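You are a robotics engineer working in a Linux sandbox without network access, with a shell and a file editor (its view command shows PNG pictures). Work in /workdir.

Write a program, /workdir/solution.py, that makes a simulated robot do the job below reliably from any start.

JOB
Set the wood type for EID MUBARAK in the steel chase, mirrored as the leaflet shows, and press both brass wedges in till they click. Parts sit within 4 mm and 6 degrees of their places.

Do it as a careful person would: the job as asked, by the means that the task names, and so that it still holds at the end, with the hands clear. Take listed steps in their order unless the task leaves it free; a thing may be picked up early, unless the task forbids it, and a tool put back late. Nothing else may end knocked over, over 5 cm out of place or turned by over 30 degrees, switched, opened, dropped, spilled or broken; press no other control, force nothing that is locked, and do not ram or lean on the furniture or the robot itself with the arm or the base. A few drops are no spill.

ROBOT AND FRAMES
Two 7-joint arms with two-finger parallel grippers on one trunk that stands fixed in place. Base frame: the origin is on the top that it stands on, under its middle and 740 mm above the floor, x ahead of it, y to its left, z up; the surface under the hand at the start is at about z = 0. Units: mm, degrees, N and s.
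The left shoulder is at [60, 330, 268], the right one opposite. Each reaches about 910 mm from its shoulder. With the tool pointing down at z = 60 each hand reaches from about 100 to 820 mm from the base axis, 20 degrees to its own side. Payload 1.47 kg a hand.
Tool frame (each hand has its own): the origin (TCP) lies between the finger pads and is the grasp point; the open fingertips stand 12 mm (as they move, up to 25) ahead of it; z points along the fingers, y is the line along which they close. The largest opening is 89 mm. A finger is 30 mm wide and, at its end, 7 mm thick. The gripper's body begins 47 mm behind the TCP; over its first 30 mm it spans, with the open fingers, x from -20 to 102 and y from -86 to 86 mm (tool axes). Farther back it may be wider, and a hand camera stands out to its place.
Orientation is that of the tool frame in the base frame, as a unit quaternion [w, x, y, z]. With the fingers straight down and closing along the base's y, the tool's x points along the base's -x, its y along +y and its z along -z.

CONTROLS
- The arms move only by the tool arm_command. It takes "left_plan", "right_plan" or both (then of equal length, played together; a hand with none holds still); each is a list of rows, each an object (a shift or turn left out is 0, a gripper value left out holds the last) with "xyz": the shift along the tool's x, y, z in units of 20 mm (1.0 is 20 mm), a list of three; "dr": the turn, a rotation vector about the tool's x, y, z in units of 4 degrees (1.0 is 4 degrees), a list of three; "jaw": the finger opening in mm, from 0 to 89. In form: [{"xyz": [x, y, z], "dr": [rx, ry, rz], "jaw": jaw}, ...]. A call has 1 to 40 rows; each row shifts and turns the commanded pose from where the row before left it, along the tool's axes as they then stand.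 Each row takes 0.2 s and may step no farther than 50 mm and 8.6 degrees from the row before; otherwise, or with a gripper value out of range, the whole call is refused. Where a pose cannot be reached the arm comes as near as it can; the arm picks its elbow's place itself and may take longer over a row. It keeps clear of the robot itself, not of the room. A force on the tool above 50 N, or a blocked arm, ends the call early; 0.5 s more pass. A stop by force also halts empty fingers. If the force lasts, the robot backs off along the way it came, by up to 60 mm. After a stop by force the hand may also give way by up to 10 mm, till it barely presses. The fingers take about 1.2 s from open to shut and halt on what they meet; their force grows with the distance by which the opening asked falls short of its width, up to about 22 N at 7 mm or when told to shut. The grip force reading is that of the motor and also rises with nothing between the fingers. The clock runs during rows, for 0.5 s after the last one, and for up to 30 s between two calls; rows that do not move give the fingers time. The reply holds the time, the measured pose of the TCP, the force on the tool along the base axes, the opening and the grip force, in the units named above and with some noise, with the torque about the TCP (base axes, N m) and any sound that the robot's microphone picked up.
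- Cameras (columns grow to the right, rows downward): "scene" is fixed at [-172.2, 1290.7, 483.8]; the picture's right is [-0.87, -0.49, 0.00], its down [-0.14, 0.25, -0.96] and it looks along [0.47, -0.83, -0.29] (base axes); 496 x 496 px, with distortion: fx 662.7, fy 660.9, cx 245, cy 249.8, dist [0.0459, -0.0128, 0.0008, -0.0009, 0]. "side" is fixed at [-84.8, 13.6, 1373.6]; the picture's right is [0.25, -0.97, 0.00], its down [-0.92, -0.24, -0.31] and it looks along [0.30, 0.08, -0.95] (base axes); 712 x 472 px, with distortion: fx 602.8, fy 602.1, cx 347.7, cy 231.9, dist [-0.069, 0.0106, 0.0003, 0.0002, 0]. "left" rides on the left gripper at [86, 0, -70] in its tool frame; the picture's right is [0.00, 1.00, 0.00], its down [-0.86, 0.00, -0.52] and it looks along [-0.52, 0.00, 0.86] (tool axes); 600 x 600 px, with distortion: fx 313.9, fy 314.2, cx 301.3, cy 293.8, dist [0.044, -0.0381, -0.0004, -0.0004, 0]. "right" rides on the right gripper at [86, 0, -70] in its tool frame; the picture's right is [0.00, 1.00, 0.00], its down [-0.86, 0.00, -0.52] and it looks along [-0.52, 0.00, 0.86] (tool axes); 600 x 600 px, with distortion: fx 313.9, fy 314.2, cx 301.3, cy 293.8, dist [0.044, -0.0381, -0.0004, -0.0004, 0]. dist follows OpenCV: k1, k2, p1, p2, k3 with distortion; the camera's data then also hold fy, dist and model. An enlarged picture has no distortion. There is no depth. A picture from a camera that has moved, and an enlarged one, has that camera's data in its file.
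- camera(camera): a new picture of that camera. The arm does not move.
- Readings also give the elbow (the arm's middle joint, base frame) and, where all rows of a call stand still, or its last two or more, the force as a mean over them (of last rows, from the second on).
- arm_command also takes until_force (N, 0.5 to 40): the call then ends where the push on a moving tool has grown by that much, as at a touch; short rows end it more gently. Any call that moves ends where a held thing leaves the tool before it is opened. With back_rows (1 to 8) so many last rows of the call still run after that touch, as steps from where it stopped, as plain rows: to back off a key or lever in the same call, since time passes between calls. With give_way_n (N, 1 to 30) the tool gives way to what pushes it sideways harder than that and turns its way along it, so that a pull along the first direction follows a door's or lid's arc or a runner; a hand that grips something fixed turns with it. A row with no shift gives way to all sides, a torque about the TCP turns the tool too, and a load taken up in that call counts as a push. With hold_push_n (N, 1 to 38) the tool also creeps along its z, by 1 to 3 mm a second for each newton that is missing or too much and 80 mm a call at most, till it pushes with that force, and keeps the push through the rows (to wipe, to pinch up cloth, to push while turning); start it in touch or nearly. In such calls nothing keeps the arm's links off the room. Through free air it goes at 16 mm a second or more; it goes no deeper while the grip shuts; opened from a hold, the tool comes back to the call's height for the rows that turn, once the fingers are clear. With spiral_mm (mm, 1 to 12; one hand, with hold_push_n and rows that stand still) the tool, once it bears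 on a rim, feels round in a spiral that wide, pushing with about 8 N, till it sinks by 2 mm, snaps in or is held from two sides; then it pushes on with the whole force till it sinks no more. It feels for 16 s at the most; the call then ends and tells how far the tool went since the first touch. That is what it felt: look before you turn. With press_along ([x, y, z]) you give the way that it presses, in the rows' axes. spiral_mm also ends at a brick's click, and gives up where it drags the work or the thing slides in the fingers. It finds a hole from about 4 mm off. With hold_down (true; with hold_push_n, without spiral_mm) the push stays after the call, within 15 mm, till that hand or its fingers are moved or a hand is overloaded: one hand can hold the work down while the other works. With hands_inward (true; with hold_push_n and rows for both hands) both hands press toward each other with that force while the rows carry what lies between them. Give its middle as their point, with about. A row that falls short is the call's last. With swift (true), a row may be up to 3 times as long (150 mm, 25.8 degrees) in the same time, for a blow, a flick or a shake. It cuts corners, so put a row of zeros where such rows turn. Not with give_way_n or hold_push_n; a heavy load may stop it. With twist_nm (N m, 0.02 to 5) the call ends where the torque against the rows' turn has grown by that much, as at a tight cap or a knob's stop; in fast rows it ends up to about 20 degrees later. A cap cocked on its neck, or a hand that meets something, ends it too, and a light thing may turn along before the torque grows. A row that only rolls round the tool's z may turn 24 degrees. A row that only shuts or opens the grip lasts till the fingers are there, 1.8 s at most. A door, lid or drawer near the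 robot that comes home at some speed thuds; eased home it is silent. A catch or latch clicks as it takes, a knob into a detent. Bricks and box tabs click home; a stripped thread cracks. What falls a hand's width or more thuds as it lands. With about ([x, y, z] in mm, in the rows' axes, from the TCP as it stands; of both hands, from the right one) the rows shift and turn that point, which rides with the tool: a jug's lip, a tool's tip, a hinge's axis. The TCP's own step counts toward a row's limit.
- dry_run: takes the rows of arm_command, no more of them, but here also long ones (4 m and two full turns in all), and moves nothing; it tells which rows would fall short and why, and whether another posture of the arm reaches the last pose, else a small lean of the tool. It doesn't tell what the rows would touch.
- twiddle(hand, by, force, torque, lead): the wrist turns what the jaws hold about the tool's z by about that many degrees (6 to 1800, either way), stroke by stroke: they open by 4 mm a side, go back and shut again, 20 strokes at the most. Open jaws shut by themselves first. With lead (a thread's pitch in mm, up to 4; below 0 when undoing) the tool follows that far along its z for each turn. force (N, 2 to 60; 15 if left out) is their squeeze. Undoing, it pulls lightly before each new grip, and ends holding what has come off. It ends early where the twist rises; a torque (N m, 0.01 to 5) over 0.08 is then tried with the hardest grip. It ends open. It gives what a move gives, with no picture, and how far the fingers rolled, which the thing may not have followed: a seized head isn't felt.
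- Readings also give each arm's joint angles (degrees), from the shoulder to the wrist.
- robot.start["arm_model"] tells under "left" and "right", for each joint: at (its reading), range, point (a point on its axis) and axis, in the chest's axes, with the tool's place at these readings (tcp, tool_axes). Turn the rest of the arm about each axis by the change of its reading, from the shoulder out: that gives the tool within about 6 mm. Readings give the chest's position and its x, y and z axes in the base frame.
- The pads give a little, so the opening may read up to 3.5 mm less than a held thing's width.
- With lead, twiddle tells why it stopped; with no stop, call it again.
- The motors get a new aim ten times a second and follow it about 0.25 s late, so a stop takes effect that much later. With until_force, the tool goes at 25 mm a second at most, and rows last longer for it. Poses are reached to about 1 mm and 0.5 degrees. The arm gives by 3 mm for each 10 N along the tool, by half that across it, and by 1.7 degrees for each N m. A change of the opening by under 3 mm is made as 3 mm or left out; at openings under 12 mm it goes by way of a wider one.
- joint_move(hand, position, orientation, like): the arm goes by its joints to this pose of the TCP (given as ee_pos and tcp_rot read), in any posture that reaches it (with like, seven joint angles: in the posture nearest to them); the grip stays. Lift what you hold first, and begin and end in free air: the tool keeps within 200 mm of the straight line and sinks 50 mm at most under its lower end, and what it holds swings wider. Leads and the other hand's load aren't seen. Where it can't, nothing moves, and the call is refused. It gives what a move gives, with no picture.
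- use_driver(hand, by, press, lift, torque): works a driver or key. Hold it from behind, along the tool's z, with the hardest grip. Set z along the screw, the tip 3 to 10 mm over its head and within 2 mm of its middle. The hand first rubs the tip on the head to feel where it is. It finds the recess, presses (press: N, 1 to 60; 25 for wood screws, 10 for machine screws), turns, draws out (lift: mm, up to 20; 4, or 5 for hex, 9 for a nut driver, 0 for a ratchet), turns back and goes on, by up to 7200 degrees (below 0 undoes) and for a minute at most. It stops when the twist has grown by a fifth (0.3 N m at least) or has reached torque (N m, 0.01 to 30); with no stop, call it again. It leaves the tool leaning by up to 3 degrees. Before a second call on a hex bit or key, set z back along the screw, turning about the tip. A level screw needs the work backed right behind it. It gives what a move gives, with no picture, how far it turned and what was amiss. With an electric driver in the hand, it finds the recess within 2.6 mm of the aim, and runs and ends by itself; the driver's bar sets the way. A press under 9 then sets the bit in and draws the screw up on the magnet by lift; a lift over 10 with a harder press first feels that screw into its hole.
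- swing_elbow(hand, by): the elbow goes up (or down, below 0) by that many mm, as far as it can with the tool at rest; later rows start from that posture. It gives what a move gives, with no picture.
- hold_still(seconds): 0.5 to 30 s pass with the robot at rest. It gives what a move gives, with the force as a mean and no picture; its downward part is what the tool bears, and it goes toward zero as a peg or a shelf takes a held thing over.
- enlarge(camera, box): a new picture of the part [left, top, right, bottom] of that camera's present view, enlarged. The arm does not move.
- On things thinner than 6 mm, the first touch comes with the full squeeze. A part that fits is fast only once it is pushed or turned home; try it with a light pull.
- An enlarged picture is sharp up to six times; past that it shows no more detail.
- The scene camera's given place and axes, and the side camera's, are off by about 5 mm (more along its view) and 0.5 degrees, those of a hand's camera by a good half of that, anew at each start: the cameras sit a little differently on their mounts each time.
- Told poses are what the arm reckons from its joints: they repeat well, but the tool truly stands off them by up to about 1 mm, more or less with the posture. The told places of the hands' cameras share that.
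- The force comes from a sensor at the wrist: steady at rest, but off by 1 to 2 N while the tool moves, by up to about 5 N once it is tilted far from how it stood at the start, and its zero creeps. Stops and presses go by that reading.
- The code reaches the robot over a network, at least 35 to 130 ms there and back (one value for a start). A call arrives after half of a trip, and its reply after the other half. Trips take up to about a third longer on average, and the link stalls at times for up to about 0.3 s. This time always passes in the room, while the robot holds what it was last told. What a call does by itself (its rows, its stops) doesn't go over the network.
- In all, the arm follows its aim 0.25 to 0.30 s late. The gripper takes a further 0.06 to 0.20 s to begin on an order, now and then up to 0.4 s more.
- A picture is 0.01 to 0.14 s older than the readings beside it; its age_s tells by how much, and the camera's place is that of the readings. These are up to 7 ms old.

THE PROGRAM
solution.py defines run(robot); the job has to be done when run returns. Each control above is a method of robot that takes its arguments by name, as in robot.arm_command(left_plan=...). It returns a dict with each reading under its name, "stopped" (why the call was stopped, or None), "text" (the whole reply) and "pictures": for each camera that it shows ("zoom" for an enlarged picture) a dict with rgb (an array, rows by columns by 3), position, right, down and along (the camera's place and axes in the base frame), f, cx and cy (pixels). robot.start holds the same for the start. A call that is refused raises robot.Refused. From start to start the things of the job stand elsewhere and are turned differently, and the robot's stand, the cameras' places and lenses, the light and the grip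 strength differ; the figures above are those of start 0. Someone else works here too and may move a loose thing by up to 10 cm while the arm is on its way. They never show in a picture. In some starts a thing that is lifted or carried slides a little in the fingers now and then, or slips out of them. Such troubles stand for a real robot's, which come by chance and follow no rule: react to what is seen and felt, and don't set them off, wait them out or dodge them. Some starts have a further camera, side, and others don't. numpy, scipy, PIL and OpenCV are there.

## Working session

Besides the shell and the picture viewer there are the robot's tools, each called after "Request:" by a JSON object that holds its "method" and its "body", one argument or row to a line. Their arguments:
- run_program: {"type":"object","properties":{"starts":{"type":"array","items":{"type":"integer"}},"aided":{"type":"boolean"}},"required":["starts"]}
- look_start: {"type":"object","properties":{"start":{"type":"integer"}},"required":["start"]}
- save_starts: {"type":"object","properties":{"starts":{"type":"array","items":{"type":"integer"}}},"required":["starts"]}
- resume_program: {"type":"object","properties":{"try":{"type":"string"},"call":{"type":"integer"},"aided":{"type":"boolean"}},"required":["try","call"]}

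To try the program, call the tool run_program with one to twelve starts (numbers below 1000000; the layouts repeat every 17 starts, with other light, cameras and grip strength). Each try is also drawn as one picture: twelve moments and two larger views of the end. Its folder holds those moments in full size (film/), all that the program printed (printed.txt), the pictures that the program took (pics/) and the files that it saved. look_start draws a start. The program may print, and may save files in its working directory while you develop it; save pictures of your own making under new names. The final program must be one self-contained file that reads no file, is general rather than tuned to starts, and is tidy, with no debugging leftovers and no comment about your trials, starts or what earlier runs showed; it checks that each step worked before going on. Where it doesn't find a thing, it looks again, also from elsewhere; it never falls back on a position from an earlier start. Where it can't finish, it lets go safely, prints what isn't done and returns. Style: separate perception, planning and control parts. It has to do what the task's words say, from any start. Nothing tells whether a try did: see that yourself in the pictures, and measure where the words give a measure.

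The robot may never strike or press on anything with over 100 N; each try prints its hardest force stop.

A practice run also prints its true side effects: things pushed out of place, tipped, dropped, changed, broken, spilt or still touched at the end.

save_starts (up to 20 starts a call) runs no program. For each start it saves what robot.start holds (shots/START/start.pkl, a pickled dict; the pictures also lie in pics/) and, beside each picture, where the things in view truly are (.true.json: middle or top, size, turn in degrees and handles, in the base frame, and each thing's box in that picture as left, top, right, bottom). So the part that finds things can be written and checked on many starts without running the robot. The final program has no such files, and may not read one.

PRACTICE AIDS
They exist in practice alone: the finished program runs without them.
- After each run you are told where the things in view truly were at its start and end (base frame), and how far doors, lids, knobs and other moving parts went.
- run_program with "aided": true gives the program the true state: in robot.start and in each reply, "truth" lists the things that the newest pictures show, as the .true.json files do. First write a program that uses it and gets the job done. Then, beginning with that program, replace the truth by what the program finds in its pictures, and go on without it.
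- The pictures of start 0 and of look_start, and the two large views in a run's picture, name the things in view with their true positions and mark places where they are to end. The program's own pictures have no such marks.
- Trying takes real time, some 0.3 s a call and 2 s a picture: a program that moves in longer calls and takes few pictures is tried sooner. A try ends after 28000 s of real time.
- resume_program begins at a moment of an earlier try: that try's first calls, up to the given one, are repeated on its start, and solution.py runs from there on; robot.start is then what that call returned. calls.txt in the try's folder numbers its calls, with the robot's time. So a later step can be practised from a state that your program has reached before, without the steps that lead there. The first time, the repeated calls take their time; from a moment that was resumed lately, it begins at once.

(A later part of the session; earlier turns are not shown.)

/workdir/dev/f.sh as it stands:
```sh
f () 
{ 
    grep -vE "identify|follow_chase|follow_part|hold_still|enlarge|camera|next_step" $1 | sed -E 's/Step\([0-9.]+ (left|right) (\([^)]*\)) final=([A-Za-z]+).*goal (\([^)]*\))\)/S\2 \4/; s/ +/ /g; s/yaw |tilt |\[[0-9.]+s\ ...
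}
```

```bash
cd /workdir && cat src/40_job.py
```

```text
# ======================================================================================
# The job
# ======================================================================================

SLIDE_FORCE, TOUCH_FORCE, FEELING_FORCE, EASING_FORCE, PRESS_FORCES = 5.0, 6.0, 8.0, 14.0, (27.0, 38.0)
LEAST_STIFFNESS, RELEASE_ROOM = 1.6, 8.0
ALL_ROUND = [(heading, 0) for heading in range(0, 360, 45)]
FROM_ABOVE = ((12, 0), (28, 2))


class CannotFinish(Exception):
    pass


class Job:
    def __init__(self, robot):
        self.start = robot.start
        self.hands = Hands(robot)
        self.scene = Scene()
        self.planner = Planner(robot.start, self.scene, self.hands.postures)
        self.doubted, self.in_view = [], []

    # ---- Getting about ----

    def travel(self, side, posture, pose=None, load=None):
        """Takes an arm to a posture by joint moves, or by rows where those are refused; tells whether it did."""
        hands, avoid = self.hands, []
        for _ in range(10):
            space = self.planner.space(side, hands.opening(side), load=load)
            route = space.joint_route(hands.postures[side], posture, avoid)
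            if route is None:
                return False
            for via in route:
                before, last = hands.postures[side], np.array_equal(via, posture)
                aim = pose if last and pose is not None else space.arm.forward(via)[0]
                stop = hands.joint_move(side, aim, via)
                if stop == "refused":
                    poses = space.tool_way(before, via)
                    trouble = "no way" if poses is None else hands.shortfall(side, poses)
                    if last and "no clear posture" in trouble:
                        return False
                    if trouble:
                        avoid.append(np.array([before, via]))
                        break
                    stop = hands.follow(side, [*poses[:-1], aim])
                if stop or last:
                    return not stop
                if np.abs(hands.postures[side] - via).max() > 10:
                    break
        return False

    def park(self, side):
        """Folds an arm away; where there is no way to its usual place of rest, it gets another."""
        planner = self.planner
        if not planner.is_parked(side) and not self.travel(side, planner.parking(side)):
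            del planner.rests[side]
            self.travel(side, planner.parking(side))

    def reach(self, side, posture, pose):
        """Brings an empty hand to a pose, with the other arm out of its way."""
        self.park(SIDES[1 - SIDES.index(side)])
        if np.abs(self.hands.postures[side] - posture).max() < 20:
            poses = between(self.hands.aims[side], pose)
            if self.planner.space(side, self.hands.opening(side)).hand_slack(poses).min() > 3:
                if not self.hands.follow(side, poses):
                    return True
        return self.travel(side, posture, pose)

    def reach_any(self, poses, costs):
        """Brings a hand to one of the poses; gives its side and the pose's index, or None."""
        tried = set()
        for side, posture, k in self.planner.look(poses, costs):
            if len(tried) < 8 and (side, k) not in tried:
                tried.add((side, k))
                if self.reach(side, posture, poses[k]):
                    return side, k
        return None

    def carry(self, side, part, above, put):
        """Takes a held part to the pose above its place, level where the arm can."""
        hands, width = self.hands, self.hands.opening(side)
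        load = body(part.kind, inverse(hands.aims[side]) @ part.pose)
        space = self.planner.space(side, width, load=load)
        cost, poses = space.level_route(hands.postures[side], hands.aims[side], above, between(above, put))
        if cost < 20 and not hands.shortfall(side, [*poses, put]):
            arrived = not hands.follow(side, poses)
        else:
            higher = shift(z=25) @ above
            _, postures, costs = space.stances(put, between(put, higher))
            costs = costs + self.planner.effort(side, postures)
            tries = (hands.holds(side, width) and self.travel(side, posture, higher, load)
                     for posture in postures[np.argsort(costs)[:3]])
            arrived = (not hands.follow(side, lift_of(hands.aims[side], 25)) and any(tries)
                       and not hands.follow(side, [above]))
        part.pose = hands.aims[side] @ load.pose
        return arrived

    # ---- Looking ----

    def well_seen(self, picture, steepest=50.0):
        arms, postures = self.planner.arms, self.hands.postures
        balls = [np.vstack([arms[side].column, arms[side].balls(postures[side])]) for side in SIDES]
        balls += [b for side in SIDES for b in [placed_balls(self.hands.tool(side), BODY_BALLS)]
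                  if np.linalg.norm(b[:, :3] - picture.eye, axis=1).min() > 30]
        return self.scene.well_seen(picture, np.vstack([MAST_BALLS, *balls]), steepest)

    def inspect(self, side, place, radius=85.0):
        """Takes a sharp picture round a place and brings the scene up to date with it."""
        scene, picture = self.scene, self.hands.picture(side, place, radius)
        sees_chase = scene.follow_chase(picture)
        self.in_view = scene.take_in(picture, self.well_seen(picture, 62))
        for part in self.in_view:
            if sees_chase and part.slot and not scene.sits(part, part.slot):
                part.slot = None
        return picture

    def looks_at(self, place, radius, headings, slants, most, apart):
        """Inspects a place from one side after another, and yields the pictures."""
        tried = []
        while len(tried) < most:
            poses, costs = slanted_views(place, headings, slants, self.hands.mounts["left"], tried, apart)
            choice = self.reach_any(poses, costs) if poses else None
            if choice is None:
                return
            picture = self.inspect(choice[0], place, radius)
            tried.append(picture.eye)
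            yield picture

    def scan(self, side, picture):
        """Looks closer at what may be unknown parts in a wide picture; gives the cells that it covers."""
        scene, mask = self.scene, self.well_seen(picture)
        scene.follow_chase(picture, search=True)
        left, misses = mask.copy(), 0
        while misses < 2 and not scene.is_complete():
            spots = scene.unknown_spots(picture, left)
            if not spots:
                break
            count, place = len(scene.parts), spots[0][1]
            self.inspect(side, place)
            left &= np.linalg.norm((TABLE - place)[..., :2], axis=-1) > 30
            misses += len(scene.parts) <= count
        return mask

    def search(self, unseen, found, height, pictures=None):
        """Looks over the table from a height, where most is unseen, until something is found."""
        unseen, tried = unseen.copy(), []
        enough = 0.015 * unseen.sum()
        while not found() and unseen.sum() > enough and len(tried) < 12:
            poses, costs = survey_poses(unseen, height, self.hands.mounts["left"], tried)
            choice = self.reach_any(poses, costs) if poses else None
            if choice is None:
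                break
            tried.append(poses[choice[1]])
            picture = self.hands.picture(choice[0])
            unseen[self.scan(choice[0], picture)] = 0
            if pictures is not None:
                pictures.append(picture)
        return found()

    def likely_cells(self, near=None):
        """Weights for where on the table to look first: round a place, else before the leaflet."""
        shoulders = [arm.shoulder for arm in self.planner.arms.values()]
        reach = np.min([np.linalg.norm((TABLE - shoulder)[..., :2], axis=-1) for shoulder in shoulders], 0)
        cells = self.scene.open_table() & (reach > 75) & (reach < 800) & (np.linalg.norm(TABLE, axis=-1) > 80)
        if near is not None:
            return cells * (np.linalg.norm((TABLE - near)[..., :2], axis=-1) < 150) * 1.0
        x, y, _ = np.moveaxis(apply(inverse(self.scene.leaflet), TABLE), -1, 0)
        return cells * (TABLE[..., 0] > 60) * (np.abs(x) < 470) * (y > -470) * (y < 130) * 1.0

    def find_leaflet(self):
        """Calibrates the hands' cameras and finds the leaflet, raising and tilting the hands if need be."""
        hands, shots = self.hands, self.start["pictures"]
        fixed = [Picture(shot) for name, shot in shots.items() if name not in SIDES]
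        taken = {side: [shots[side]] for side in SIDES}
        pictures = []
        for tilt, yaw in ((0, 0), (22, 0), (0, 35), (0, -70)):
            for side in SIDES:
                if tilt or yaw:
                    place, axes = hands.aims[side][:3, 3], pose_of(axes=hands.aims[side][:3, :3])
                    hands.follow(side, [flat(*place + 2 * tilt * Z, yaw) @ axes @ turn(Y, -tilt)])
                    taken[side].append(hands.shoot(side))
                hands.calibrate(side, taken[side])
                pictures.append(hands.as_picture(side, taken[side][-1]))
            self.scene.leaflet = find_leaflet(fixed + pictures)
            if self.scene.leaflet is not None:
                return pictures
        raise CannotFinish("the leaflet was not found")

    def survey(self):
        scene = self.scene
        pictures = self.find_leaflet()
        unseen = self.likely_cells()
        for side, picture in zip(SIDES, pictures[-2:]):
            unseen[self.scan(side, picture)] = 0
        self.search(unseen, lambda: False, 370, pictures)
        if not self.find(lambda: scene.chase is not None):
            raise CannotFinish("the chase was not found")
        pose, matches = refine_leaflet(pictures, scene.leaflet)
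        if matches.max() > 0.5:
            scene.leaflet = pose
        scene.boards = find_boards(pictures, scene.open_table() & ~scene.over_chase(TABLE, 4))

    def find(self, found, near=None):
        """Searches near a place first, then all over the table and from lower down."""
        if found() or near is not None and self.search(self.likely_cells(near), found, 260):
            return True
        return any(self.search(self.likely_cells(), found, height) for height in (330, 250))

    def look_round(self, kind, near, most):
        """Looks at a place from several sides for what is lacking of a kind, however it may lie."""
        scene, pictures = self.scene, []
        for picture in self.looks_at(near * (1, 1, 0) + 15 * Z, 125, ALL_ROUND, ((40, 0), (25, 3)), most, 110):
            pictures.append(picture)
            if scene.lacks(kind) and kind != "wedge":
                scene.find_tumbled(picture, kind, near, 108)
                if scene.lacks(kind) and len(pictures) > 1:
                    scene.find_bare(pictures, kind, near)
            if not scene.lacks(kind):
                return True
        return False

    def find_parts(self, kind):
        """Finds what is lacking of a kind: where it was last seen, then from above, then place by place."""
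        scene, near = self.scene, self.scene.last_seen.get(kind)
        if near is not None and self.look_round(kind, near, 6) or self.find(lambda: not scene.lacks(kind), near):
            return
        places = TABLE[::20, ::20][self.likely_cells()[::20, ::20] > 0]
        far = np.linalg.norm(places - (scene.chase[:3, 3] if near is None else near), axis=1)
        if not any(self.look_round(kind, place, 3) for place in places[np.argsort(far)]):
            raise CannotFinish("the " + kind + " was not found")

    def study_block(self, block):
        """Looks at a bare block's sides until its glyph is seen."""
        edge = block.pose[:2, np.abs(block.pose[2, :3]).argmin()]
        headings = [(np.degrees(np.arctan2(edge[1], edge[0])) + side + askew, abs(askew) / 12)
                    for side in (0, 90, 180, 270) for askew in (0, 20, -20)]
        pictures = []
        for picture in self.looks_at(block.pose[:3, 3], 55, headings, ((42, 0), (30, 2)), 4, 120):
            pictures.append(picture)
            if block in self.scene.parts:
                self.scene.find_glyph(pictures, block)
            if block.sure or block not in self.scene.parts:
                return

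    def study_wedge(self, wedge):
        """Looks along a wedge's length until it is sure which end is the tapered one."""
        length = np.degrees(np.arctan2(wedge.pose[1, 1], wedge.pose[0, 1]))
        headings = [(length + end + askew, abs(askew) / 12) for end in (0, 180) for askew in (0, 25, -25)]
        for picture in self.looks_at(wedge.pose[:3, 3], 55, headings, ((38, 0), (28, 1)), 3, 70):
            if wedge in self.scene.parts and not wedge.sure:
                self.scene.find_taper(picture, wedge)
            if wedge.sure or wedge not in self.scene.parts:
                return

    def check(self, slots):
        """Looks at the blocks in these slots from above; tells whether they all sit. Those that are in
        none of several views are given up."""
        unseen = [part for part in map(self.scene.in_slot, slots) if part and part.kind != "wedge"]
        middle = np.mean([part.pose[:3, 3] for part in unseen], 0)
        for _ in self.looks_at(middle, 125, ALL_ROUND, FROM_ABOVE, 4, 70):
            unseen = [part for part in unseen if part in self.scene.parts and part not in self.in_view]
            if not unseen:
                break
        for part in unseen:
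            self.scene.forget(part)
        return all(self.scene.in_slot(slot) for slot in slots)

    # ---- Moving a part ----

    def pick(self, part, step):
        """Looks at a part from above it, grips and lifts it. Gives None when it holds it, else what was amiss."""
        hands, side, grasp = self.hands, step.side, step.grasp
        expected = part.pose
        if not self.reach(side, step.posture, approach_of(expected @ grasp.pose)[-1]):
            return "unreachable"
        self.inspect(side, expected[:3, 3])
        if part not in self.scene.parts or distance(part.pose, expected) > 9 or angle_between(part.pose, expected) > 9:
            return "elsewhere"
        pick = part.pose @ grasp.pose
        way_in = np.array([*approach_of(pick)[-2::-1], pick])
        if self.planner.space(side, grasp.opening, part).hand_slack(way_in).min() < -0.8:
            return "elsewhere"
        if hands.shortfall(side, [*way_in, *lift_of(pick)]):
            return "unreachable"
        if abs(hands.opening(side) - grasp.opening) > 2:
            hands.set_jaw(side, grasp.opening)
        amiss = "missed"
        if not hands.follow(side, way_in, until_force=TOUCH_FORCE) or distance(hands.tool(side), pick) < 2.5:
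            hands.set_jaw(side, grasp.width - 10)
            if hands.holds(side, grasp.width):
                height = max(LIFT + CHASE_FLOOR - lowest(part.kind, part.pose), 20)
                gently = TOUCH_FORCE if self.scene.over_chase(pick[:3, 3], 10) else None
                hands.follow(side, lift_of(hands.aims[side], height), until_force=gently)
                if hands.tool(side)[2, 3] > pick[2, 3] + 5 or not hands.holds(side, grasp.width):
                    part.pose, part.held, part.slot = hands.aims[side] @ inverse(grasp.pose), True, None
                    return None
                amiss = "fast"
            elif hands.opening(side) < grasp.width - 8:
                self.scene.forget(part)
            hands.set_jaw(side, grasp.opening)
        hands.follow(side, approach_of(hands.aims[side]))
        return amiss

    def put(self, part, step):
        """Takes a held part to the step's goal and lowers it there; tells whether it stands there."""
        hands, scene, side = self.hands, self.scene, step.side
        in_hand, goal_in_chase = inverse(step.grasp.pose), inverse(scene.chase) @ step.goal

        def entry():
            return (entry_of(part.kind, scene.chase @ goal_in_chase) if step.final else step.goal) @ inverse(in_hand)

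        for _ in range(4):
            if not hands.holds(side, step.grasp.width) or not self.carry(side, part, shift(z=LIFT) @ entry(), entry()):
                return False
            picture = hands.picture(side)
            tool = hands.tool(side)
            part.pose = tool @ in_hand
            is_new_wedge = step.final and part.kind == "wedge" and part not in self.doubted
            if is_new_wedge and hangs_upside_down(picture, part.pose, tool):
                part.sure = False
                self.doubted.append(part)
                return False
            if scene.follow_held(picture, part, tool):
                in_hand = inverse(tool) @ part.pose
            part.pose = hands.aims[side] @ in_hand
            if step.final and not scene.follow_chase(picture, search=True) and not self.find_chase_holding(side, part):
                return False
            above = shift(z=LIFT) @ entry()
            if distance(above, hands.aims[side]) < 10 and angle_between(above, hands.aims[side]) < 12:
                stands = self.lower(part, step, entry())
                if stands or not step.final or not hands.holds(side, step.grasp.width):
                    return stands
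        return False

    def lower(self, part, step, entry):
        """Lowers a held part by feel and slides a block toward its neighbour.
        Tells whether it got down; if not, it is raised again."""
        hands, side = self.hands, step.side
        in_hand = inverse(hands.aims[side]) @ part.pose
        near, bottom = shift(z=LIFT - 8) @ entry, shift(z=1.0 if step.final else -1.0) @ entry
        hands.follow(side, [near, *between(near, bottom, 3)], until_force=TOUCH_FORCE)
        if step.final:
            self.work_in(step, entry[2, 3], 3.0 if part.kind == "wedge" else 1.0)
        short = hands.tool(side)[2, 3] - entry[2, 3]
        if not step.final and short > 4:
            self.scene.bumps.append(step.goal[:3, 3])
        is_down = short < (5.5 if step.final else 11) and hands.holds(side, step.grasp.width)
        if not is_down:
            hands.follow(side, lift_of(hands.aims[side], max(LIFT - short, 1)))
        is_set = is_down and step.final and part.kind != "wedge"
        part.pose = (self.slide_home(side, entry) if is_set else hands.aims[side]) @ in_hand
        return is_down

    def slide_home(self, side, entry):
        """Slides a held block toward its neighbour, just clear of the floor.
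        Gives the pose that the hand would have with the block on the floor."""
        hands, ahead = self.hands, self.scene.chase[:3, 0]
        if hands.is_pushing(side):
            hands.follow(side, [shift(z=1) @ hands.tool(side)])
        start = shift(z=max(entry[2, 3] + 1 - hands.aims[side][2, 3], 0)) @ hands.aims[side]
        way = SIDE_GAP + 1 - (start - entry)[:3, 3] @ ahead
        hands.follow(side, between(start, shift(*way * ahead) @ start, 1), until_force=SLIDE_FORCE)
        return shift(z=entry[2, 3] - hands.aims[side][2, 3]) @ hands.aims[side]

    def work_in(self, step, home, proud):
        """Works a held part down that has met the slot's rim or a neighbour: straight on, else feeling
        round. The hand is to end so much proud of its home height."""
        hands, side = self.hands, step.side

        def is_short(least, most):
            return least < hands.tool(side)[2, 3] - home < most and hands.holds(side, step.grasp.width)

        for _ in range(2):
            if is_short(proud + 2, CHASE_TOP - CHASE_FLOOR + 2):
                bottom = shift(z=home + proud - hands.tool(side)[2, 3]) @ hands.aims[side]
                hands.follow(side, between(hands.aims[side], bottom, 0.7), until_force=EASING_FORCE)
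            if is_short(6, 26):
                hands.feel_round(side, FEELING_FORCE, 3.5)

    def find_chase_holding(self, side, part):
        """Looks for the chase from higher up, with a part in the hand."""
        hands = self.hands
        in_hand = inverse(hands.aims[side]) @ part.pose
        for _ in range(2):
            higher = lift_of(hands.aims[side], 90)
            if not self.planner.space(side).can_follow(hands.postures[side], higher) or hands.follow(side, higher):
                return False
            part.pose = hands.aims[side] @ in_hand
            if self.scene.follow_chase(hands.picture(side), search=True):
                return True
        return False

    def put_aside(self, part, step):
        """Brings a held part over a free spot, if it can, and lowers it as it hangs."""
        hands, side = self.hands, step.side
        in_hand, up = inverse(hands.aims[side]) @ part.pose, upper_axis(part.pose)
        for spot in self.planner.spots(part):
            put = shift(*spot[:2], np.abs(up) @ HALF[part.kind]) @ level(part.pose, up) @ inverse(in_hand)
            if not hands.holds(side, step.grasp.width):
                return
            is_free = self.planner.space(side, step.grasp.opening).hand_slack(put[None])[0] > 0
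            if is_free and self.carry(side, part, shift(z=LIFT) @ put, put):
                break
        self.set_down(side, part)

    def set_down(self, side, part):
        """Lowers a held part straight down until it touches."""
        start = self.hands.aims[side]
        bottom = shift(z=-1.5 - lowest(part.kind, part.pose)) @ start
        self.hands.follow(side, between(start, bottom, 5), until_force=TOUCH_FORCE)
        part.pose = self.hands.aims[side] @ inverse(start) @ part.pose

    def release(self, side, part):
        hands = self.hands
        part.held, part.felt = False, True
        hands.set_jaw(side, max(hands.opening(side), 20) + RELEASE_ROOM)
        way_up = lift_of(hands.aims[side], CLEAR_HEIGHT)
        is_free = self.planner.space(side, hands.opening(side)).hand_slack(way_up[-1:])[0] > 0
        hands.follow(side, way_up if is_free else lift_of(hands.aims[side]))

    def take_step(self, part, step):
        """Carries out a step and looks at where the part is then. Gives what was amiss, or None."""
        amiss = self.pick(part, step)
        if amiss:
            return amiss
        if not self.put(part, step):
            amiss = "unreachable"
            self.put_aside(part, step)
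        if not self.hands.holds(step.side, step.grasp.width):
            amiss = "lost"
            self.scene.forget(part)
        self.release(step.side, part)
        self.inspect(step.side, part.pose[:3, 3] * (1, 1, 0) + 15 * Z, 110)
        return amiss

    # ---- Filling the chase ----

    def fill(self, slot):
        """Brings a part of the slot's kind into it, or takes a set part out that is in its way.
        It looks again before it does that, and where there is no step; then it plans tightly."""
        scene, failed, looked_again = self.scene, [], False
        for _ in range(24):
            if scene.lacks(slot.kind):
                self.find_parts(slot.kind)
            goal = scene.chase @ slot.pose
            part = min(scene.loose(slot.kind), key=lambda loose: distance(loose.pose, goal))
            if not part.sure and not scene.sits(part, slot):
                (self.study_block if part.is_bare else self.study_wedge)(part)
                if part not in scene.parts:
                    continue
            if scene.sits(part, slot):
                part.slot = slot
                return
            self.planner.tight = looked_again
            moved, step = self.planner.next_move(part, goal, [key for key in failed if failed.count(key) > 1])
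            was_set = moved.slot is not None
            if (step is None or was_set) and not looked_again:
                failed, looked_again, part.felt, moved.felt = [], True, False, False
                for pose in (goal, moved.pose):
                    next(self.looks_at(pose[:3, 3], 85, ALL_ROUND, FROM_ABOVE, 1, 0), None)
                continue
            if step is None or moved.locked:
                break
            amiss = self.take_step(moved, step)
            self.planner.tight = False
            if amiss not in (None, "lost"):
                failed += [step.key] * (2 if amiss == "unreachable" else 1)
                moved.felt &= amiss != "missed"
            elif was_set:
                return
            else:
                failed, looked_again = [], False
        raise CannotFinish("the " + slot.kind + " could not be set")

    def press(self, wedge):
        """Presses a wedge home with the shut fingertips, harder if need be; tells whether it clicked."""
        hands = self.hands
        for force in PRESS_FORCES:
            for side, posture, touch in self.planner.pressing(wedge)[:6]:
                above, near, heard = shift(z=CLEAR_HEIGHT) @ touch, shift(z=5) @ touch, len(hands.sounds)
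                hands.set_jaw(side, 0)
                if not self.reach(side, posture, above):
                    continue
                if not hands.follow(side, between(above, near), until_force=TOUCH_FORCE):
                    pressed = shift(z=-4 - force / LEAST_STIFFNESS) @ touch
                    hands.follow(side, between(near, pressed, 1), until_force=force)
                hands.follow(side, [above], jaw=47)
                if any(word in sound for sound in hands.sounds[heard:] for word in ("snap", "click")):
                    return True
                self.inspect(side, wedge.pose[:3, 3], 110)
                break
            if wedge.slot is None:
                break
        return False

    def is_fast(self, wedge):
        """Tries with a light pull whether a wedge that did not click is fast. If not, it is taken out."""
        step = self.planner.clearing(wedge, ())
        if step is not None and self.take_step(wedge, step) == "fast":
            return True
        wedge.sure = False
        return False

    def set_line(self, line):
        """Sets a line's blocks in their order, checks them, and locks them with a wedge."""
        scene, slots = self.scene, [slot for slot in SLOTS if slot.line is line]
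        for _ in range(3 * len(slots)):
            empty = [slot for slot in slots if scene.in_slot(slot) is None]
            if not empty:
                wedge = scene.in_slot(slots[-1])
                if self.press(wedge) or wedge.slot and self.is_fast(wedge):
                    wedge.pose, wedge.slot, wedge.locked = scene.chase @ slots[-1].pose, slots[-1], True
                    return
            elif empty[0].kind != "wedge" or self.check(slots[:-1]):
                self.fill(empty[0])
        raise CannotFinish("a line could not be locked")

    def run(self):
        self.survey()
        for line in LINES:
            self.set_line(line)
        if not self.check(SLOTS):
            raise CannotFinish("not all blocks were seen in their places at the end")

    def let_go(self):
        """Sets down what a hand still holds, and takes the hands up and clear."""
        hands = self.hands
        for part in [part for part in self.scene.parts if part.held]:
            side = min(SIDES, key=lambda side: distance(hands.aims[side], part.pose))
            self.set_down(side, part)
            self.release(side, part)
        for side in SIDES:
            if hands.aims[side][2, 3] < 140:
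                hands.follow(side, lift_of(hands.aims[side], 150 - hands.aims[side][2, 3]), until_force=20)

    def report(self):
        missing = ", ".join(slot.kind for slot in SLOTS if self.scene.in_slot(slot) is None) or "nothing"
        locked = sum(part.locked for part in self.scene.parts)
        return "not in its place: %s; wedges pressed home: %d of %d" % (missing, locked, len(LINES))


def run(robot):
    job = Job(robot)
    try:
        job.run()
        print("Done: the type is set and both wedges are pressed home.")
    except (CannotFinish, robot.Refused) as reason:
        print("Not finished: %s (%s)." % (reason, job.report()))
    finally:
        job.let_go()
```

```bash
cd /workdir && source dev/f.sh; f runs/032_start91/log.txt 92 126 170
```

```text
 92 140.5 . arm left n=3 [396.5, 38.3, 40.2] o=46.9 F [0.0, -0.2, 0.5] q [55, 13, -15, 140, 40, 24, -87] 
 93 141.9 . arm left n=1 jaw=24.0 [396.2, 38.5, 40.0] o=34.0 F [0.3, -0.3, 0.3] q [55, 13, -15, 140, 40, 24, -88] 
 94 143.1 . arm left n=2 [396.1, 38.6, 89.0] o=34.0 F [-0.2, -0.3, 0.0] q [56, 5, -18, 140, 28, 30, -77] 
 94 143.1 < pick D(396.5 41.9 60.5 88.2 0.0) S(1, 15, 0) (213.9 90.2 20.3 -0.2 0.4)   
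 96 146.4 . arm left n=12 [206.3, 90.6, 92.9] o=34.0 F [0.1, -0.5, -0.1] q [62, -16, -11, 157, 11, 49, -137] 
 96 146.4 < carry left D(210.4 90.2 64.3 -0.2 0.4) (206.6 90.0 92.7 179.9 165.0) (206.6 90.0 48.7 179.9 165.0) => True  
 98 147.7 < follow_held pic D(210.6 90.5 64.3 -0.2 0.6) (206.8 90.2 92.7 180.0 164.9) => False  
 99 151.3 . arm left n=13 [206.8, 90.1, 54.2] o=34.0 F [0.4, -0.4, 0.8] q [63, -9, -11, 158, 15, 41, -140]  in row 13 (left hand): the force on the tool changed by as muc
 100 153.4 . arm left n=7 [206.9, 90.0, 54.2] o=34.0 F [0.2, -0.4, 0.8] q [63, -9, -11, 158, 15, 41, -141]  in row 7 (left hand): the force on the tool changed by as much
 101 155.8 . arm left n=7 [207.1, 89.9, 54.0] o=34.0 F [0.4, -0.7, 0.7] q [63, -9, -11, 158, 15, 41, -141]  in row 7 (left hand): the force on the tool changed by as much
 101 155.8 < work_in S(1, 15, 0) (213.9 90.2 20.3 -0.2 0.4) 48.37 1.00   
 102 156.8 . arm left n=2 [206.8, 90.5, 92.1] o=34.0 F [0.3, -0.9, -0.1] q [61, -16, -10, 157, 11, 49, -137] 
 102 156.8 < lower D(209.8 89.8 64.0 -0.0 0.4) S(1, 15, 0) (213.9 90.2 20.3 -0.2 0.4) (206.0 89.6 48.4 -179.9 165.0) => False  
 104 157.8 . arm left n=1 [206.8, 90.3, 91.9] o=34.0 F [0.2, -0.8, 0.1] q [61, -16, -10, 157, 11, 49, -137] 
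 104 157.8 < carry left D(209.8 89.8 64.0 -0.0 0.4) (206.0 89.6 92.4 -179.9 165.0) (206.0 89.6 48.4 -179.9 165.0) => True  
 106 159.3 < follow_held pic D(210.6 90.6 63.5 -0.2 0.6) (206.8 90.3 91.9 180.0 164.9) => False  
 107 163.0 . arm left n=13 [205.6, 90.0, 53.7] o=34.0 F [-0.2, -0.6, 0.3] q [62, -9, -11, 158, 15, 41, -140]  in row 13 (left hand): the force on the tool changed by as m
 108 165.2 . arm left n=7 [205.8, 89.9, 53.7] o=34.0 F [-0.2, -0.5, 0.7] q [62, -9, -11, 158, 15, 41, -141]  in row 7 (left hand): the force on the tool changed by as muc
 109 167.4 . arm left n=7 [206.0, 89.8, 53.7] o=34.0 F [-0.1, -0.4, 1.2] q [62, -9, -11, 158, 15, 41, -141]  in row 7 (left hand): the force on the tool changed by as muc
 109 167.4 < work_in S(1, 15, 0) (213.9 90.2 20.3 -0.2 0.4) 48.12 1.00   
 110 168.5 . arm left n=2 [205.6, 91.1, 92.1] o=34.0 F [0.1, -0.6, -0.2] q [61, -16, -10, 157, 11, 49, -137] 
 110 168.5 < lower D(209.7 90.0 63.8 -0.0 0.4) S(1, 15, 0) (213.9 90.2 20.3 -0.2 0.4) (205.8 89.8 48.1 -179.9 165.2) => False  
 112 169.5 . arm left n=1 [205.8, 90.3, 92.2] o=34.0 F [-0.1, -0.6, -0.2] q [61, -16, -10, 157, 12, 49, -137] 
 112 169.5 < carry left D(209.7 90.0 63.8 -0.0 0.4) (205.8 89.8 92.1 -179.9 165.2) (205.8 89.8 48.1 -179.9 165.2) => True  
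 114 170.8 < follow_held pic D(209.6 90.6 63.8 -0.2 0.6) (205.8 90.3 92.2 180.0 164.9) => False  
 115 174.4 . arm left n=13 [205.1, 90.6, 54.0] o=34.0 F [0.3, -0.3, 1.2] q [62, -9, -10, 159, 15, 41, -141]  in row 13 (left hand): the force on the tool changed by as mu
 116 176.5 . arm left n=7 [205.4, 90.4, 54.0] o=34.0 F [0.3, -0.6, 0.9] q [62, -9, -10, 159, 15, 41, -141]  in row 7 (left hand): the force on the tool changed by as much
 117 178.8 . arm left n=7 [205.5, 90.4, 53.8] o=34.0 F [0.3, -0.4, 1.0] q [62, -9, -10, 159, 15, 41, -141]  in row 7 (left hand): the force on the tool changed by as much
 117 178.8 < work_in S(1, 15, 0) (213.9 90.2 20.3 -0.2 0.4) 48.24 1.00   
 118 179.8 . arm left n=2 [205.0, 90.9, 92.2] o=34.0 F [0.2, -0.9, 0.0] q [60, -16, -9, 157, 12, 49, -137] 
 118 179.8 < lower D(209.4 90.1 64.0 0.0 0.4) S(1, 15, 0) (213.9 90.2 20.3 -0.2 0.4) (205.5 89.9 48.2 -179.9 165.2) => False  
 120 180.8 . arm left n=1 [205.0, 90.9, 91.9] o=34.0 F [0.1, -0.9, -0.1] q [60, -16, -9, 157, 12, 49, -137] 
 120 180.8 < carry left D(209.4 90.1 63.9 0.0 0.4) (205.5 89.9 92.2 -179.9 165.2) (205.5 89.9 48.2 -179.9 165.2) => True  
 122 182.0 < follow_held pic D(208.9 91.1 63.6 -0.2 0.4) (205.0 90.9 91.9 179.9 165.2) => False  
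 123 185.8 . arm left n=13 [204.8, 91.7, 52.2] o=34.0 F [0.0, 0.2, 0.5] q [62, -9, -10, 159, 16, 40, -141]  in row 13 (left hand): the force on the tool changed by as muc
 124 187.5 . arm left n=5 [205.1, 91.8, 51.8] o=34.0 F [-2.1, 5.9, 9.7] q [62, -9, -10, 159, 16, 40, -141] 
 125 188.9 . arm left n=4 [205.2, 92.0, 51.0] o=34.0 F [-1.5, 9.3, 15.3] q [62, -8, -10, 159, 16, 40, -141] 
 125 188.9 < work_in S(1, 15, 0) (213.9 90.2 20.3 -0.2 0.4) 48.04 1.00   
 126 189.8 . arm left n=1 [205.1, 93.3, 51.7] o=34.0 F [0.0, -0.8, -0.1] q [61, -9, -10, 159, 16, 40, -141] 
```

```bash
cd /workdir && source dev/f.sh; f runs/032_start91/log.txt 445 490 150
```

```text
 445 682.6 . arm right n=14 [131.1, 197.4, 34.4] o=34.0 F [-0.2, -0.3, 5.5] q [51, 28, 36, 131, 55, -2, 97] 
 445 682.6 < lower K(128.0 208.0 10.5 107.6 0.0) S(1, 330, 0) (128.0 208.0 11.5 107.6 0.0) (131.5 196.7 33.6 -73.1 150.3) => True  
 445 682.6 < put K(128.0 208.0 10.5 107.6 0.0) S(1, 330, 0) (128.0 208.0 11.5 107.6 0.0) => True  
 446 684.2 . arm right n=1 jaw=42.0 [131.0, 197.5, 34.4] o=41.9 F [-0.4, 0.6, 1.6] q [51, 27, 35, 131, 55, -2, 98] 
 447 685.7 . arm right n=3 [130.7, 196.7, 96.2] o=41.9 F [-0.7, 0.3, 1.6] q [60, 14, 24, 134, 46, 10, 111] 
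 449 687.0 < misfit wedge(162.1 91.4 14.4 0.1 0.4) slot:wedge => [[0.0, -0.0, -0.0] 0.00]  
 449 687.0 < take_step K(126.5 210.1 11.6 106.6 0.3) S(1, 330, 0) (128.0 208.0 11.5 107.6 0.0)   
 449 687.0 < misfit K(126.5 210.1 11.6 106.6 0.3) slot:K => [[-19.4, 174.8, -2.9] 106.45]  
 449 687.0 > take_step K(126.5 210.1 11.6 106.6 0.3) S(1, 345, 1) (112.0 208.0 11.5 151.6 0.0)
 450 695.6 . joi right n=0 [126.9, 188.8, 103.6] o=41.9 F [-0.1, 1.0, 1.0] q [66, 12, 15, 130, 18, 22, 2] 
 451 697.2 . joi right n=0 [135.2, 180.8, 105.3] o=41.9 F [-0.1, 0.3, 1.0] q [70, 12, 10, 129, 10, 26, -36] 
 451 697.2 < travel right [72.1, 11.7, 8.2, 129.2, 11.2, 26.5, -36.1] (135.4 180.7 105.3 106.6 165.3) => True  
 453 698.5 < misfit wedge(162.1 91.4 14.4 0.1 0.4) slot:wedge => [[0.0, -0.0, -0.0] 0.00]  
 454 698.5 . dry right hand would fall short: row 5 (row 5: the arm would meet the other arm; short by 6.0 mm and 0.0 degrees; no clear posture reache
 454 698.5 < pick K(127.6 210.4 11.5 106.8 0.1) S(1, 345, 1) (112.0 208.0 11.5 151.6 0.0) => unreachable  
 454 698.5 < take_step K(127.6 210.4 11.5 106.8 0.1) S(1, 345, 1) (112.0 208.0 11.5 151.6 0.0) => unreachable  
 454 698.5 < misfit K(127.6 210.4 11.5 106.8 0.1) slot:K => [[-18.2, 175.1, -2.9] 106.62]  
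 454 698.5 > take_step K(127.6 210.4 11.5 106.8 0.1) S(1, 345, 1) (146.3 35.4 15.8 0.1 0.4)
 455 700.4 . arm right n=1 [135.9, 184.0, 110.4] o=41.9 F [0.2, 0.6, 1.0] q [70, 12, 10, 128, 10, 27, -35] 
 457 701.6 < misfit wedge(162.1 91.4 14.4 0.1 0.4) slot:wedge => [[0.0, -0.0, -0.0] 0.00]  
 458 701.6 . dry right hand would fall short: row 3, 4, 5 (row 3: the arm would meet the robot's body; short by 6.0 mm and 0.0 degrees; no clear postu
 458 701.6 < pick K(127.4 210.4 11.5 106.7 0.1) S(1, 345, 1) (146.3 35.4 15.8 0.1 0.4) => unreachable  
 458 701.6 < take_step K(127.4 210.4 11.5 106.7 0.1) S(1, 345, 1) (146.3 35.4 15.8 0.1 0.4) => unreachable  
 458 701.6 < misfit K(127.4 210.4 11.5 106.7 0.1) slot:K => [[-18.5, 175.1, -2.9] 106.59]  
 458 701.6 > take_step K(127.4 210.4 11.5 106.7 0.1) S(0, 30, 1) (112.0 208.0 11.5 -28.3 0.0)
 459 717.4 . joi right n=0 [596.7, -208.4, 278.9] o=41.9 F [-0.5, -0.2, 1.5] q [68, -5, -57, 121, 14, 37, -11] 
 460 720.0 . joi right n=0 [176.8, 224.4, 98.3] o=41.9 F [0.2, 0.7, -0.5] q [78, 42, -14, 80, 32, 82, 39] 
 460 720.0 < travel right [80.1, 42.4, -15.8, 79.9, 33.3, 82.1, 38.1] (174.7 224.8 97.0 16.7 150.0) => True  
 462 721.2 < misfit wedge(162.1 91.4 14.4 0.1 0.4) slot:wedge => [[0.0, -0.0, -0.0] 0.00]  
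 464 726.0 . arm right n=3 [140.5, 213.7, 35.3] o=41.9 F [0.4, 0.5, -0.2] q [81, 43, -11, 89, 34, 71, 37] 
 465 727.4 . arm right n=1 jaw=18.4 [140.5, 213.7, 35.4] o=28.4 F [0.5, 0.6, -0.1] q [81, 43, -11, 89, 34, 71, 37] 
 466 728.5 . arm right n=2 [140.3, 213.2, 84.0] o=28.4 F [-0.1, 0.2, -0.8] q [81, 38, -12, 88, 32, 76, 40] 
 466 728.5 < pick K(127.6 209.8 60.6 106.6 0.3) S(0, 30, 1) (112.0 208.0 11.5 -28.3 0.0)   
 467 729.4 . arm right n=1 [140.4, 213.0, 108.3] o=28.4 F [0.4, 0.7, -0.8] q [81, 36, -12, 88, 31, 78, 41] 
 468 731.8 . joi right n=0 [608.2, -229.7, 275.1] o=28.4 F [-0.9, 0.2, 0.8] q [73, -2, -60, 120, -11, 37, -28] 
 469 735.2 . joi right n=0 [106.0, 196.6, 103.9] o=28.4 F [-0.2, 0.2, 2.1] q [87, 12, -4, 133, -56, 12, -105] 
 469 735.2 < travel right [88.8, 11.7, -5.8, 133.6, -55.5, 11.6, -105.7] (105.7 196.2 103.7 -118.3 150.0) [(0.0 0.0 26.8 -90.0 150.0) [14.2, 17.0, 11.
 470 736.1 . arm right n=1 [105.5, 196.8, 79.4] o=28.4 F [-0.8, 0.4, 1.6] q [89, 16, -7, 132, -64, 9, -97] 
 470 736.1 < carry right K(112.0 208.0 55.5 -28.3 0.0) (105.7 196.2 78.7 -118.3 150.0) (105.7 196.2 34.7 -118.3 150.0) => True  
 472 737.3 < follow_held pic K(111.6 207.4 55.2 -28.4 1.1) (105.6 196.3 79.2 -118.5 149.9) => True  
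 473 741.1 . arm right n=14 [105.6, 197.3, 36.5] o=28.4 F [-0.7, -1.1, 5.8] q [94, 23, -13, 127, -85, 6, -75] 
 473 741.1 < lower K(112.0 208.0 10.5 -28.3 0.0) S(0, 30, 1) (112.0 208.0 11.5 -28.3 0.0) (105.7 196.5 35.2 -118.3 148.9) => True  
 473 741.1 < put K(112.0 208.0 10.5 -28.3 0.0) S(0, 30, 1) (112.0 208.0 11.5 -28.3 0.0) => True  
 474 742.6 . arm right n=1 jaw=36.4 [106.0, 196.0, 34.5] o=36.3 F [-0.6, 0.1, 2.1] q [94, 24, -13, 127, -86, 6, -74] 
 475 743.9 . arm right n=3 [105.9, 195.6, 97.8] o=36.3 F [-0.6, 0.4, 2.1] q [88, 13, -5, 133, -62, 11, -99] 
 477 745.1 < misfit wedge(162.1 91.4 14.4 0.1 0.4) slot:wedge => [[0.0, -0.0, -0.0] 0.00]  
 477 745.1 < take_step K(112.7 209.9 11.7 -28.8 0.6) S(0, 30, 1) (112.0 208.0 11.5 -28.3 0.0)   
 477 745.1 < misfit K(112.7 209.9 11.7 -28.8 0.6) slot:K => [[-33.2, 174.6, -2.8] 28.93]  
 477 745.1 > take_step K(112.7 209.9 11.7 -28.8 0.6) S(1, 15, 0) (146.3 35.4 15.8 0.1 0.4)
 478 747.7 . joi right n=0 [297.8, 130.9, 271.9] o=36.3 F [-1.0, 0.2, 2.3] q [62, -12, 0, 138, -12, 18, -73] 
 479 749.4 . joi right n=0 [127.0, 203.8, 109.1] o=36.3 F [0.0, 0.4, 0.4] q [90, 19, -12, 114, 26, 46, -91] 
 479 749.4 < travel right [93.1, 19.6, -15.9, 114.4, 27.9, 46.2, -92.3] (127.0 203.1 109.3 151.1 165.0) => True  
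 481 750.7 < misfit wedge(162.1 91.4 14.4 0.1 0.4) slot:wedge => [[0.0, -0.0, -0.0] 0.00]  
 482 750.7 . dry right hand would fall short: row 5 (row 5: the arm would meet the other arm; short by 14.0 mm and 0.0 degrees; no clear posture reach
 482 750.7 < pick K(112.0 210.1 11.7 -28.8 0.6) S(1, 15, 0) (146.3 35.4 15.8 0.1 0.4) => unreachable  
 482 750.7 < take_step K(112.0 210.1 11.7 -28.8 0.6) S(1, 15, 0) (146.3 35.4 15.8 0.1 0.4) => unreachable  
 482 750.7 < misfit K(112.0 210.1 11.7 -28.8 0.6) slot:K => [[-33.8, 174.8, -2.7] 28.95]  
 482 750.7 > take_step K(112.0 210.1 11.7 -28.8 0.6) S(1, 15, 1) (146.3 35.4 15.8 0.1 0.4)
 483 754.0 . joi right n=0 [455.6, -36.5, 99.8] o=36.3 F [-0.5, -0.1, 0.9] q [70, 12, -36, 132, 36, 32, -22] 
 484 757.0 . joi right n=0 [126.7, 203.8, 109.5] o=36.3 F [-0.1, 0.5, 0.0] q [100, 21, -24, 114, 32, 48, 85] 
 484 757.0 < travel right [102.0, 20.9, -25.6, 114.1, 32.7, 47.7, 84.5] (126.6 203.1 109.3 -29.0 164.8) => True  
 486 758.2 < misfit wedge(162.1 91.4 14.4 0.1 0.4) slot:wedge => [[0.0, -0.0, -0.0] 0.00]  
 488 759.9 . arm right n=1 jaw=47.0 [127.1, 203.6, 109.5] o=46.5 F [0.1, 0.3, 0.2] q [100, 21, -24, 114, 32, 48, 85] 
 489 763.4 . arm right n=3 [110.4, 210.7, 39.7] o=46.5 F [0.5, 0.2, 0.4] q [98, 29, -19, 114, 38, 39, 81] 
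 490 764.9 . arm right n=1 jaw=24.0 [110.5, 210.7, 40.0] o=34.0 F [0.3, 0.1, 0.8] q [98, 29, -19, 114, 38, 39, 81] 
```

```bash
cd /workdir && source dev/f.sh; f runs/032_start91/log.txt 60 94 200 | cut -c1-230; f runs/032_start91/log.txt 126 136 200 | cut -c1-230; sed -n 1,40p dev/look.py
```

```text
 60 86.6 . arm left n=15 [244.7, 89.8, 63.4] o=30.0 F [-0.1, -0.1, 0.8] q [37, -6, 10, 153, 16, 44, -146]  in row 9 (left hand): the force on the tool changed by as much as was asked; 
 61 92.5 . arm left n=2 [242.5, 93.4, 53.4] o=30.0 F [-0.3, -0.8, 1.5] q [37, -5, 10, 154, 17, 42, -147]  in row 2 (left hand): it sank and bears again, or is held from two sides; 
 61 92.5 < work_in S(1, 15, 0) (250.0 90.4 19.4 -0.0 0.3) 51.94 1.00   
 62 94.5 . arm left n=7 [248.1, 93.3, 53.5] o=30.0 F [-3.2, -0.5, 2.4] q [37, -4, 9, 154, 17, 42, -147] 
 62 94.5 < lower E(252.0 93.4 19.8 -0.1 0.2) S(1, 15, 0) (250.0 90.4 19.4 -0.0 0.3) (244.2 90.0 51.9 -179.6 165.4) => True  
 62 94.5 < put E(252.0 93.4 19.8 -0.1 0.2) S(1, 15, 0) (250.0 90.4 19.4 -0.0 0.3) => True  
 63 96.0 . arm left n=1 jaw=38.0 [248.1, 93.3, 53.5] o=38.0 F [0.2, -1.0, 0.0] q [37, -4, 9, 154, 17, 42, -147] 
 64 97.3 . arm left n=3 [249.7, 93.9, 117.0] o=38.0 F [0.3, -0.5, 0.1] q [36, -15, 8, 151, 15, 55, -145] 
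 66 98.5 < misfit crescent(278.4 90.8 20.3 -0.5 0.4) slot:crescent => [[-0.0, 0.5, 0.4] 0.59]  
 66 98.5 < take_step E(251.7 90.8 20.4 0.1 0.1) S(1, 15, 0) (250.0 90.4 19.4 -0.0 0.3)   
 66 98.5 < misfit E(251.7 90.8 20.4 0.1 0.1) slot:E => [[0.1, 0.4, 0.5] 0.28]  
 66 98.5 < fill slot:E   
 66 98.5 > fill slot:I
 66 98.5 < misfit I(144.5 -138.2 11.5 77.9 0.0) slot:I => [[-89.1, -228.7, -6.9] 77.96]  
 66 98.5 > take_step I(144.5 -138.2 11.5 77.9 0.0) S(1, 15, 0) (233.8 90.4 19.8 -0.0 0.3)
 67 102.4 . joi left n=0 [147.1, -124.5, 109.7] o=38.0 F [-0.6, 0.1, -0.2] q [116, 3, -37, 140, 18, 24, -40] 
 67 102.4 < travel left [122.4, 3.3, -44.0, 140.3, 19.8, 24.7, -40.5] (147.4 -124.6 109.7 -102.1 165.0) => True  
 71 105.1 . arm left n=1 jaw=47.0 [147.7, -124.7, 109.9] o=46.9 F [-0.3, -0.1, 0.5] q [115, 3, -37, 140, 19, 25, -40] 
 72 108.6 . arm left n=3 [146.3, -141.6, 40.3] o=46.9 F [0.1, -0.3, 0.3] q [110, 18, -28, 136, 44, 19, -59] 
 73 110.1 . arm left n=1 jaw=24.0 [146.2, -141.4, 40.3] o=34.0 F [0.1, -0.3, 1.1] q [110, 18, -28, 136, 44, 19, -59] 
 74 111.3 . arm left n=2 [145.7, -140.9, 89.1] o=34.0 F [-0.5, -0.3, 0.4] q [115, 10, -35, 137, 29, 23, -46] 
 74 111.3 < pick I(146.9 -136.3 60.5 77.8 0.0) S(1, 15, 0) (233.8 90.4 19.8 -0.0 0.3)   
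 76 114.7 . arm left n=10 [225.8, 90.4, 92.2] o=34.0 F [0.2, -0.8, 0.0] q [96, -20, -50, 155, -5, 49, -127] 
 76 114.7 < carry left I(230.3 90.4 63.8 -0.0 0.3) (225.5 90.2 92.5 -180.0 165.0) (225.5 90.2 48.5 -180.0 165.0) => True  
 78 115.9 < follow_held pic I(231.9 90.1 64.7 -0.3 0.8) (225.8 90.0 92.4 -180.0 164.9) => True  
 79 119.4 . arm left n=13 [224.1, 90.2, 55.5] o=34.0 F [-0.1, -0.5, 0.2] q [104, -12, -57, 156, 3, 41, -134]  in row 13 (left hand): the force on the tool changed by as much as was asked; 
 80 121.6 . arm left n=10 [224.5, 90.0, 54.6] o=34.0 F [0.0, -0.6, 0.0] q [104, -11, -57, 156, 3, 41, -134]  in row 8 (left hand): the force on the tool changed by as much as was asked; 
 81 125.6 . arm left n=2 [223.2, 92.5, 44.6] o=34.0 F [-0.1, -0.4, 0.8] q [106, -8, -58, 156, 7, 39, -137]  in row 2 (left hand): it sank and bears again, or is held from two sides; 
 81 125.6 < work_in S(1, 15, 0) (233.8 90.4 19.8 -0.0 0.3) 48.05 1.00   
 82 127.4 . arm left n=6 [229.0, 92.4, 48.6] o=34.0 F [0.0, -0.4, -0.3] q [105, -9, -58, 156, 6, 40, -137] 
 82 127.4 < lower I(234.3 92.9 20.2 0.2 0.8) S(1, 15, 0) (233.8 90.4 19.8 -0.0 0.3) (224.1 89.7 48.1 -179.7 164.3) => True  
 82 127.4 < put I(234.3 92.9 20.2 0.2 0.8) S(1, 15, 0) (233.8 90.4 19.8 -0.0 0.3) => True  
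 83 128.5 . arm left n=1 jaw=42.0 [228.8, 92.5, 48.5] o=41.9 F [0.1, -0.6, -0.2] q [105, -9, -58, 156, 6, 40, -137] 
 84 129.8 . arm left n=3 [229.2, 92.4, 112.9] o=41.9 F [0.2, -1.2, 0.0] q [95, -23, -48, 153, -7, 54, -125] 
 86 131.0 < misfit crescent(278.3 90.4 20.9 -0.5 0.2) slot:crescent => [[-0.0, 0.4, 0.6] 0.45]  
 86 131.0 < misfit E(251.6 90.5 21.3 -0.0 0.2) slot:E => [[0.1, 0.4, 1.0] 0.28]  
 86 131.0 < take_step I(232.4 90.3 20.3 0.4 0.1) S(1, 15, 0) (233.8 90.4 19.8 -0.0 0.3)   
 86 131.0 < misfit I(232.4 90.3 20.3 0.4 0.1) slot:I => [[-1.3, 0.2, 0.0] 0.61]  
 86 131.0 < fill slot:I   
 86 131.0 > fill slot:D
 86 131.0 < misfit D(394.2 41.2 11.5 90.9 0.0) slot:D => [[180.4, -48.6, -8.6] 91.11]  
 86 131.0 > take_step D(394.2 41.2 11.5 90.9 0.0) S(1, 15, 0) (213.9 90.2 20.3 -0.2 0.4)
 87 134.3 . joi left n=0 [394.0, 56.3, 109.5] o=41.9 F [0.0, -0.2, 0.2] q [56, -1, -20, 142, 23, 31, -72] 
 87 134.3 < travel left [54.3, -0.9, -18.3, 142.4, 22.9, 31.3, -72.0] (394.0 56.0 109.4 -89.1 165.0) => True  
 91 136.9 . arm left n=1 jaw=47.0 [393.7, 56.2, 109.5] o=46.9 F [-0.2, -0.3, 0.3] q [56, -1, -21, 143, 23, 31, -72] 
 92 140.5 . arm left n=3 [396.5, 38.3, 40.2] o=46.9 F [0.0, -0.2, 0.5] q [55, 13, -15, 140, 40, 24, -87] 
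 93 141.9 . arm left n=1 jaw=24.0 [396.2, 38.5, 40.0] o=34.0 F [0.3, -0.3, 0.3] q [55, 13, -15, 140, 40, 24, -88] 
 94 143.1 . arm left n=2 [396.1, 38.6, 89.0] o=34.0 F [-0.2, -0.3, 0.0] q [56, 5, -18, 140, 28, 30, -77] 
 94 143.1 < pick D(396.5 41.9 60.5 88.2 0.0) S(1, 15, 0) (213.9 90.2 20.3 -0.2 0.4)   
 126 189.8 . arm left n=1 [205.1, 93.3, 51.7] o=34.0 F [0.0, -0.8, -0.1] q [61, -9, -10, 159, 16, 40, -141] 
 127 191.7 . arm left n=5 [209.2, 92.7, 51.3] o=34.0 F [0.0, -1.1, -0.5] q [61, -8, -10, 159, 15, 40, -142] 
 127 191.7 < lower D(213.9 92.3 19.7 -0.2 0.6) S(1, 15, 0) (213.9 90.2 20.3 -0.2 0.4) (205.5 90.0 48.0 -180.0 165.2) => True  
 127 191.7 < put D(213.9 92.3 19.7 -0.2 0.6) S(1, 15, 0) (213.9 90.2 20.3 -0.2 0.4) => True  
 128 192.7 . arm left n=1 jaw=42.0 [209.6, 93.7, 51.4] o=41.9 F [0.1, -0.6, -0.1] q [61, -8, -10, 159, 15, 40, -142] 
 129 194.0 . arm left n=3 [209.0, 93.2, 116.2] o=41.9 F [-0.1, -0.4, 0.1] q [59, -20, -9, 156, 10, 54, -136] 
 131 195.2 < misfit crescent(278.2 90.3 20.9 -0.5 0.2) slot:crescent => [[-0.1, 0.5, 0.6] 0.57]  
 131 195.2 < misfit E(251.4 90.4 21.5 0.1 0.4) slot:E => [[-0.1, 0.5, 1.2] 0.33]  
 131 195.2 < misfit I(232.4 90.1 20.4 0.3 0.0) slot:I => [[-1.2, 0.2, 0.1] 0.70]  
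 131 195.2 < take_step D(211.1 90.5 20.5 -0.2 0.3) S(1, 15, 0) (213.9 90.2 20.3 -0.2 0.4)   
 131 195.2 < misfit D(211.1 90.5 20.5 -0.2 0.3) slot:D => [[-2.7, 0.5, 0.3] 0.54]  
 131 195.2 > take_step D(211.1 90.5 20.5 -0.2 0.3) S(1, 15, 0) (213.9 90.0 20.2 -0.2 0.5)
 132 196.9 . arm left n=1 [224.8, 91.4, 118.3] o=41.9 F [0.1, -0.7, 0.0] q [58, -18, -10, 153, 10, 54, -138] 
 134 198.2 < misfit crescent(278.1 90.5 20.9 -0.3 0.4) slot:crescent => [[0.5, 0.4, 0.8] 0.41]  
 134 198.2 < misfit E(251.2 90.6 21.6 0.1 0.1) slot:E => [[0.4, 0.4, 1.5] 0.17]  
 134 198.2 < misfit I(232.2 90.3 20.4 0.1 0.4) slot:I => [[-0.8, 0.0, 0.2] 0.57]  
 136 199.6 . arm left n=1 jaw=47.0 [224.5, 91.4, 118.2] o=46.9 F [0.1, -0.7, 0.1] q [58, -18, -10, 154, 10, 54, -138] 
# look.py run:call:x,y,z[:r] ... crops of the last picture up to that call
import sys; sys.path.insert(0,'/workdir/dev')
from data import *
ims=[];labs=[];C={}
for a in sys.argv[1:]:
    run,n,*rest=a.split(':'); C[run]=C.get(run) or pictures(run); P=[p for p in C[run] if p.n<=int(n)][-1]
    ims.append(crop(P,shift(*map(float,rest[0].split(','))),[],float(rest[1]) if len(rest)>1 else 45,300) if rest else P.rgb); labs.append('%s %d'%(run[-7:],P.n))
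wr('/tmp/a.png',tile(ims,min(len(ims),5),300,labs))
```

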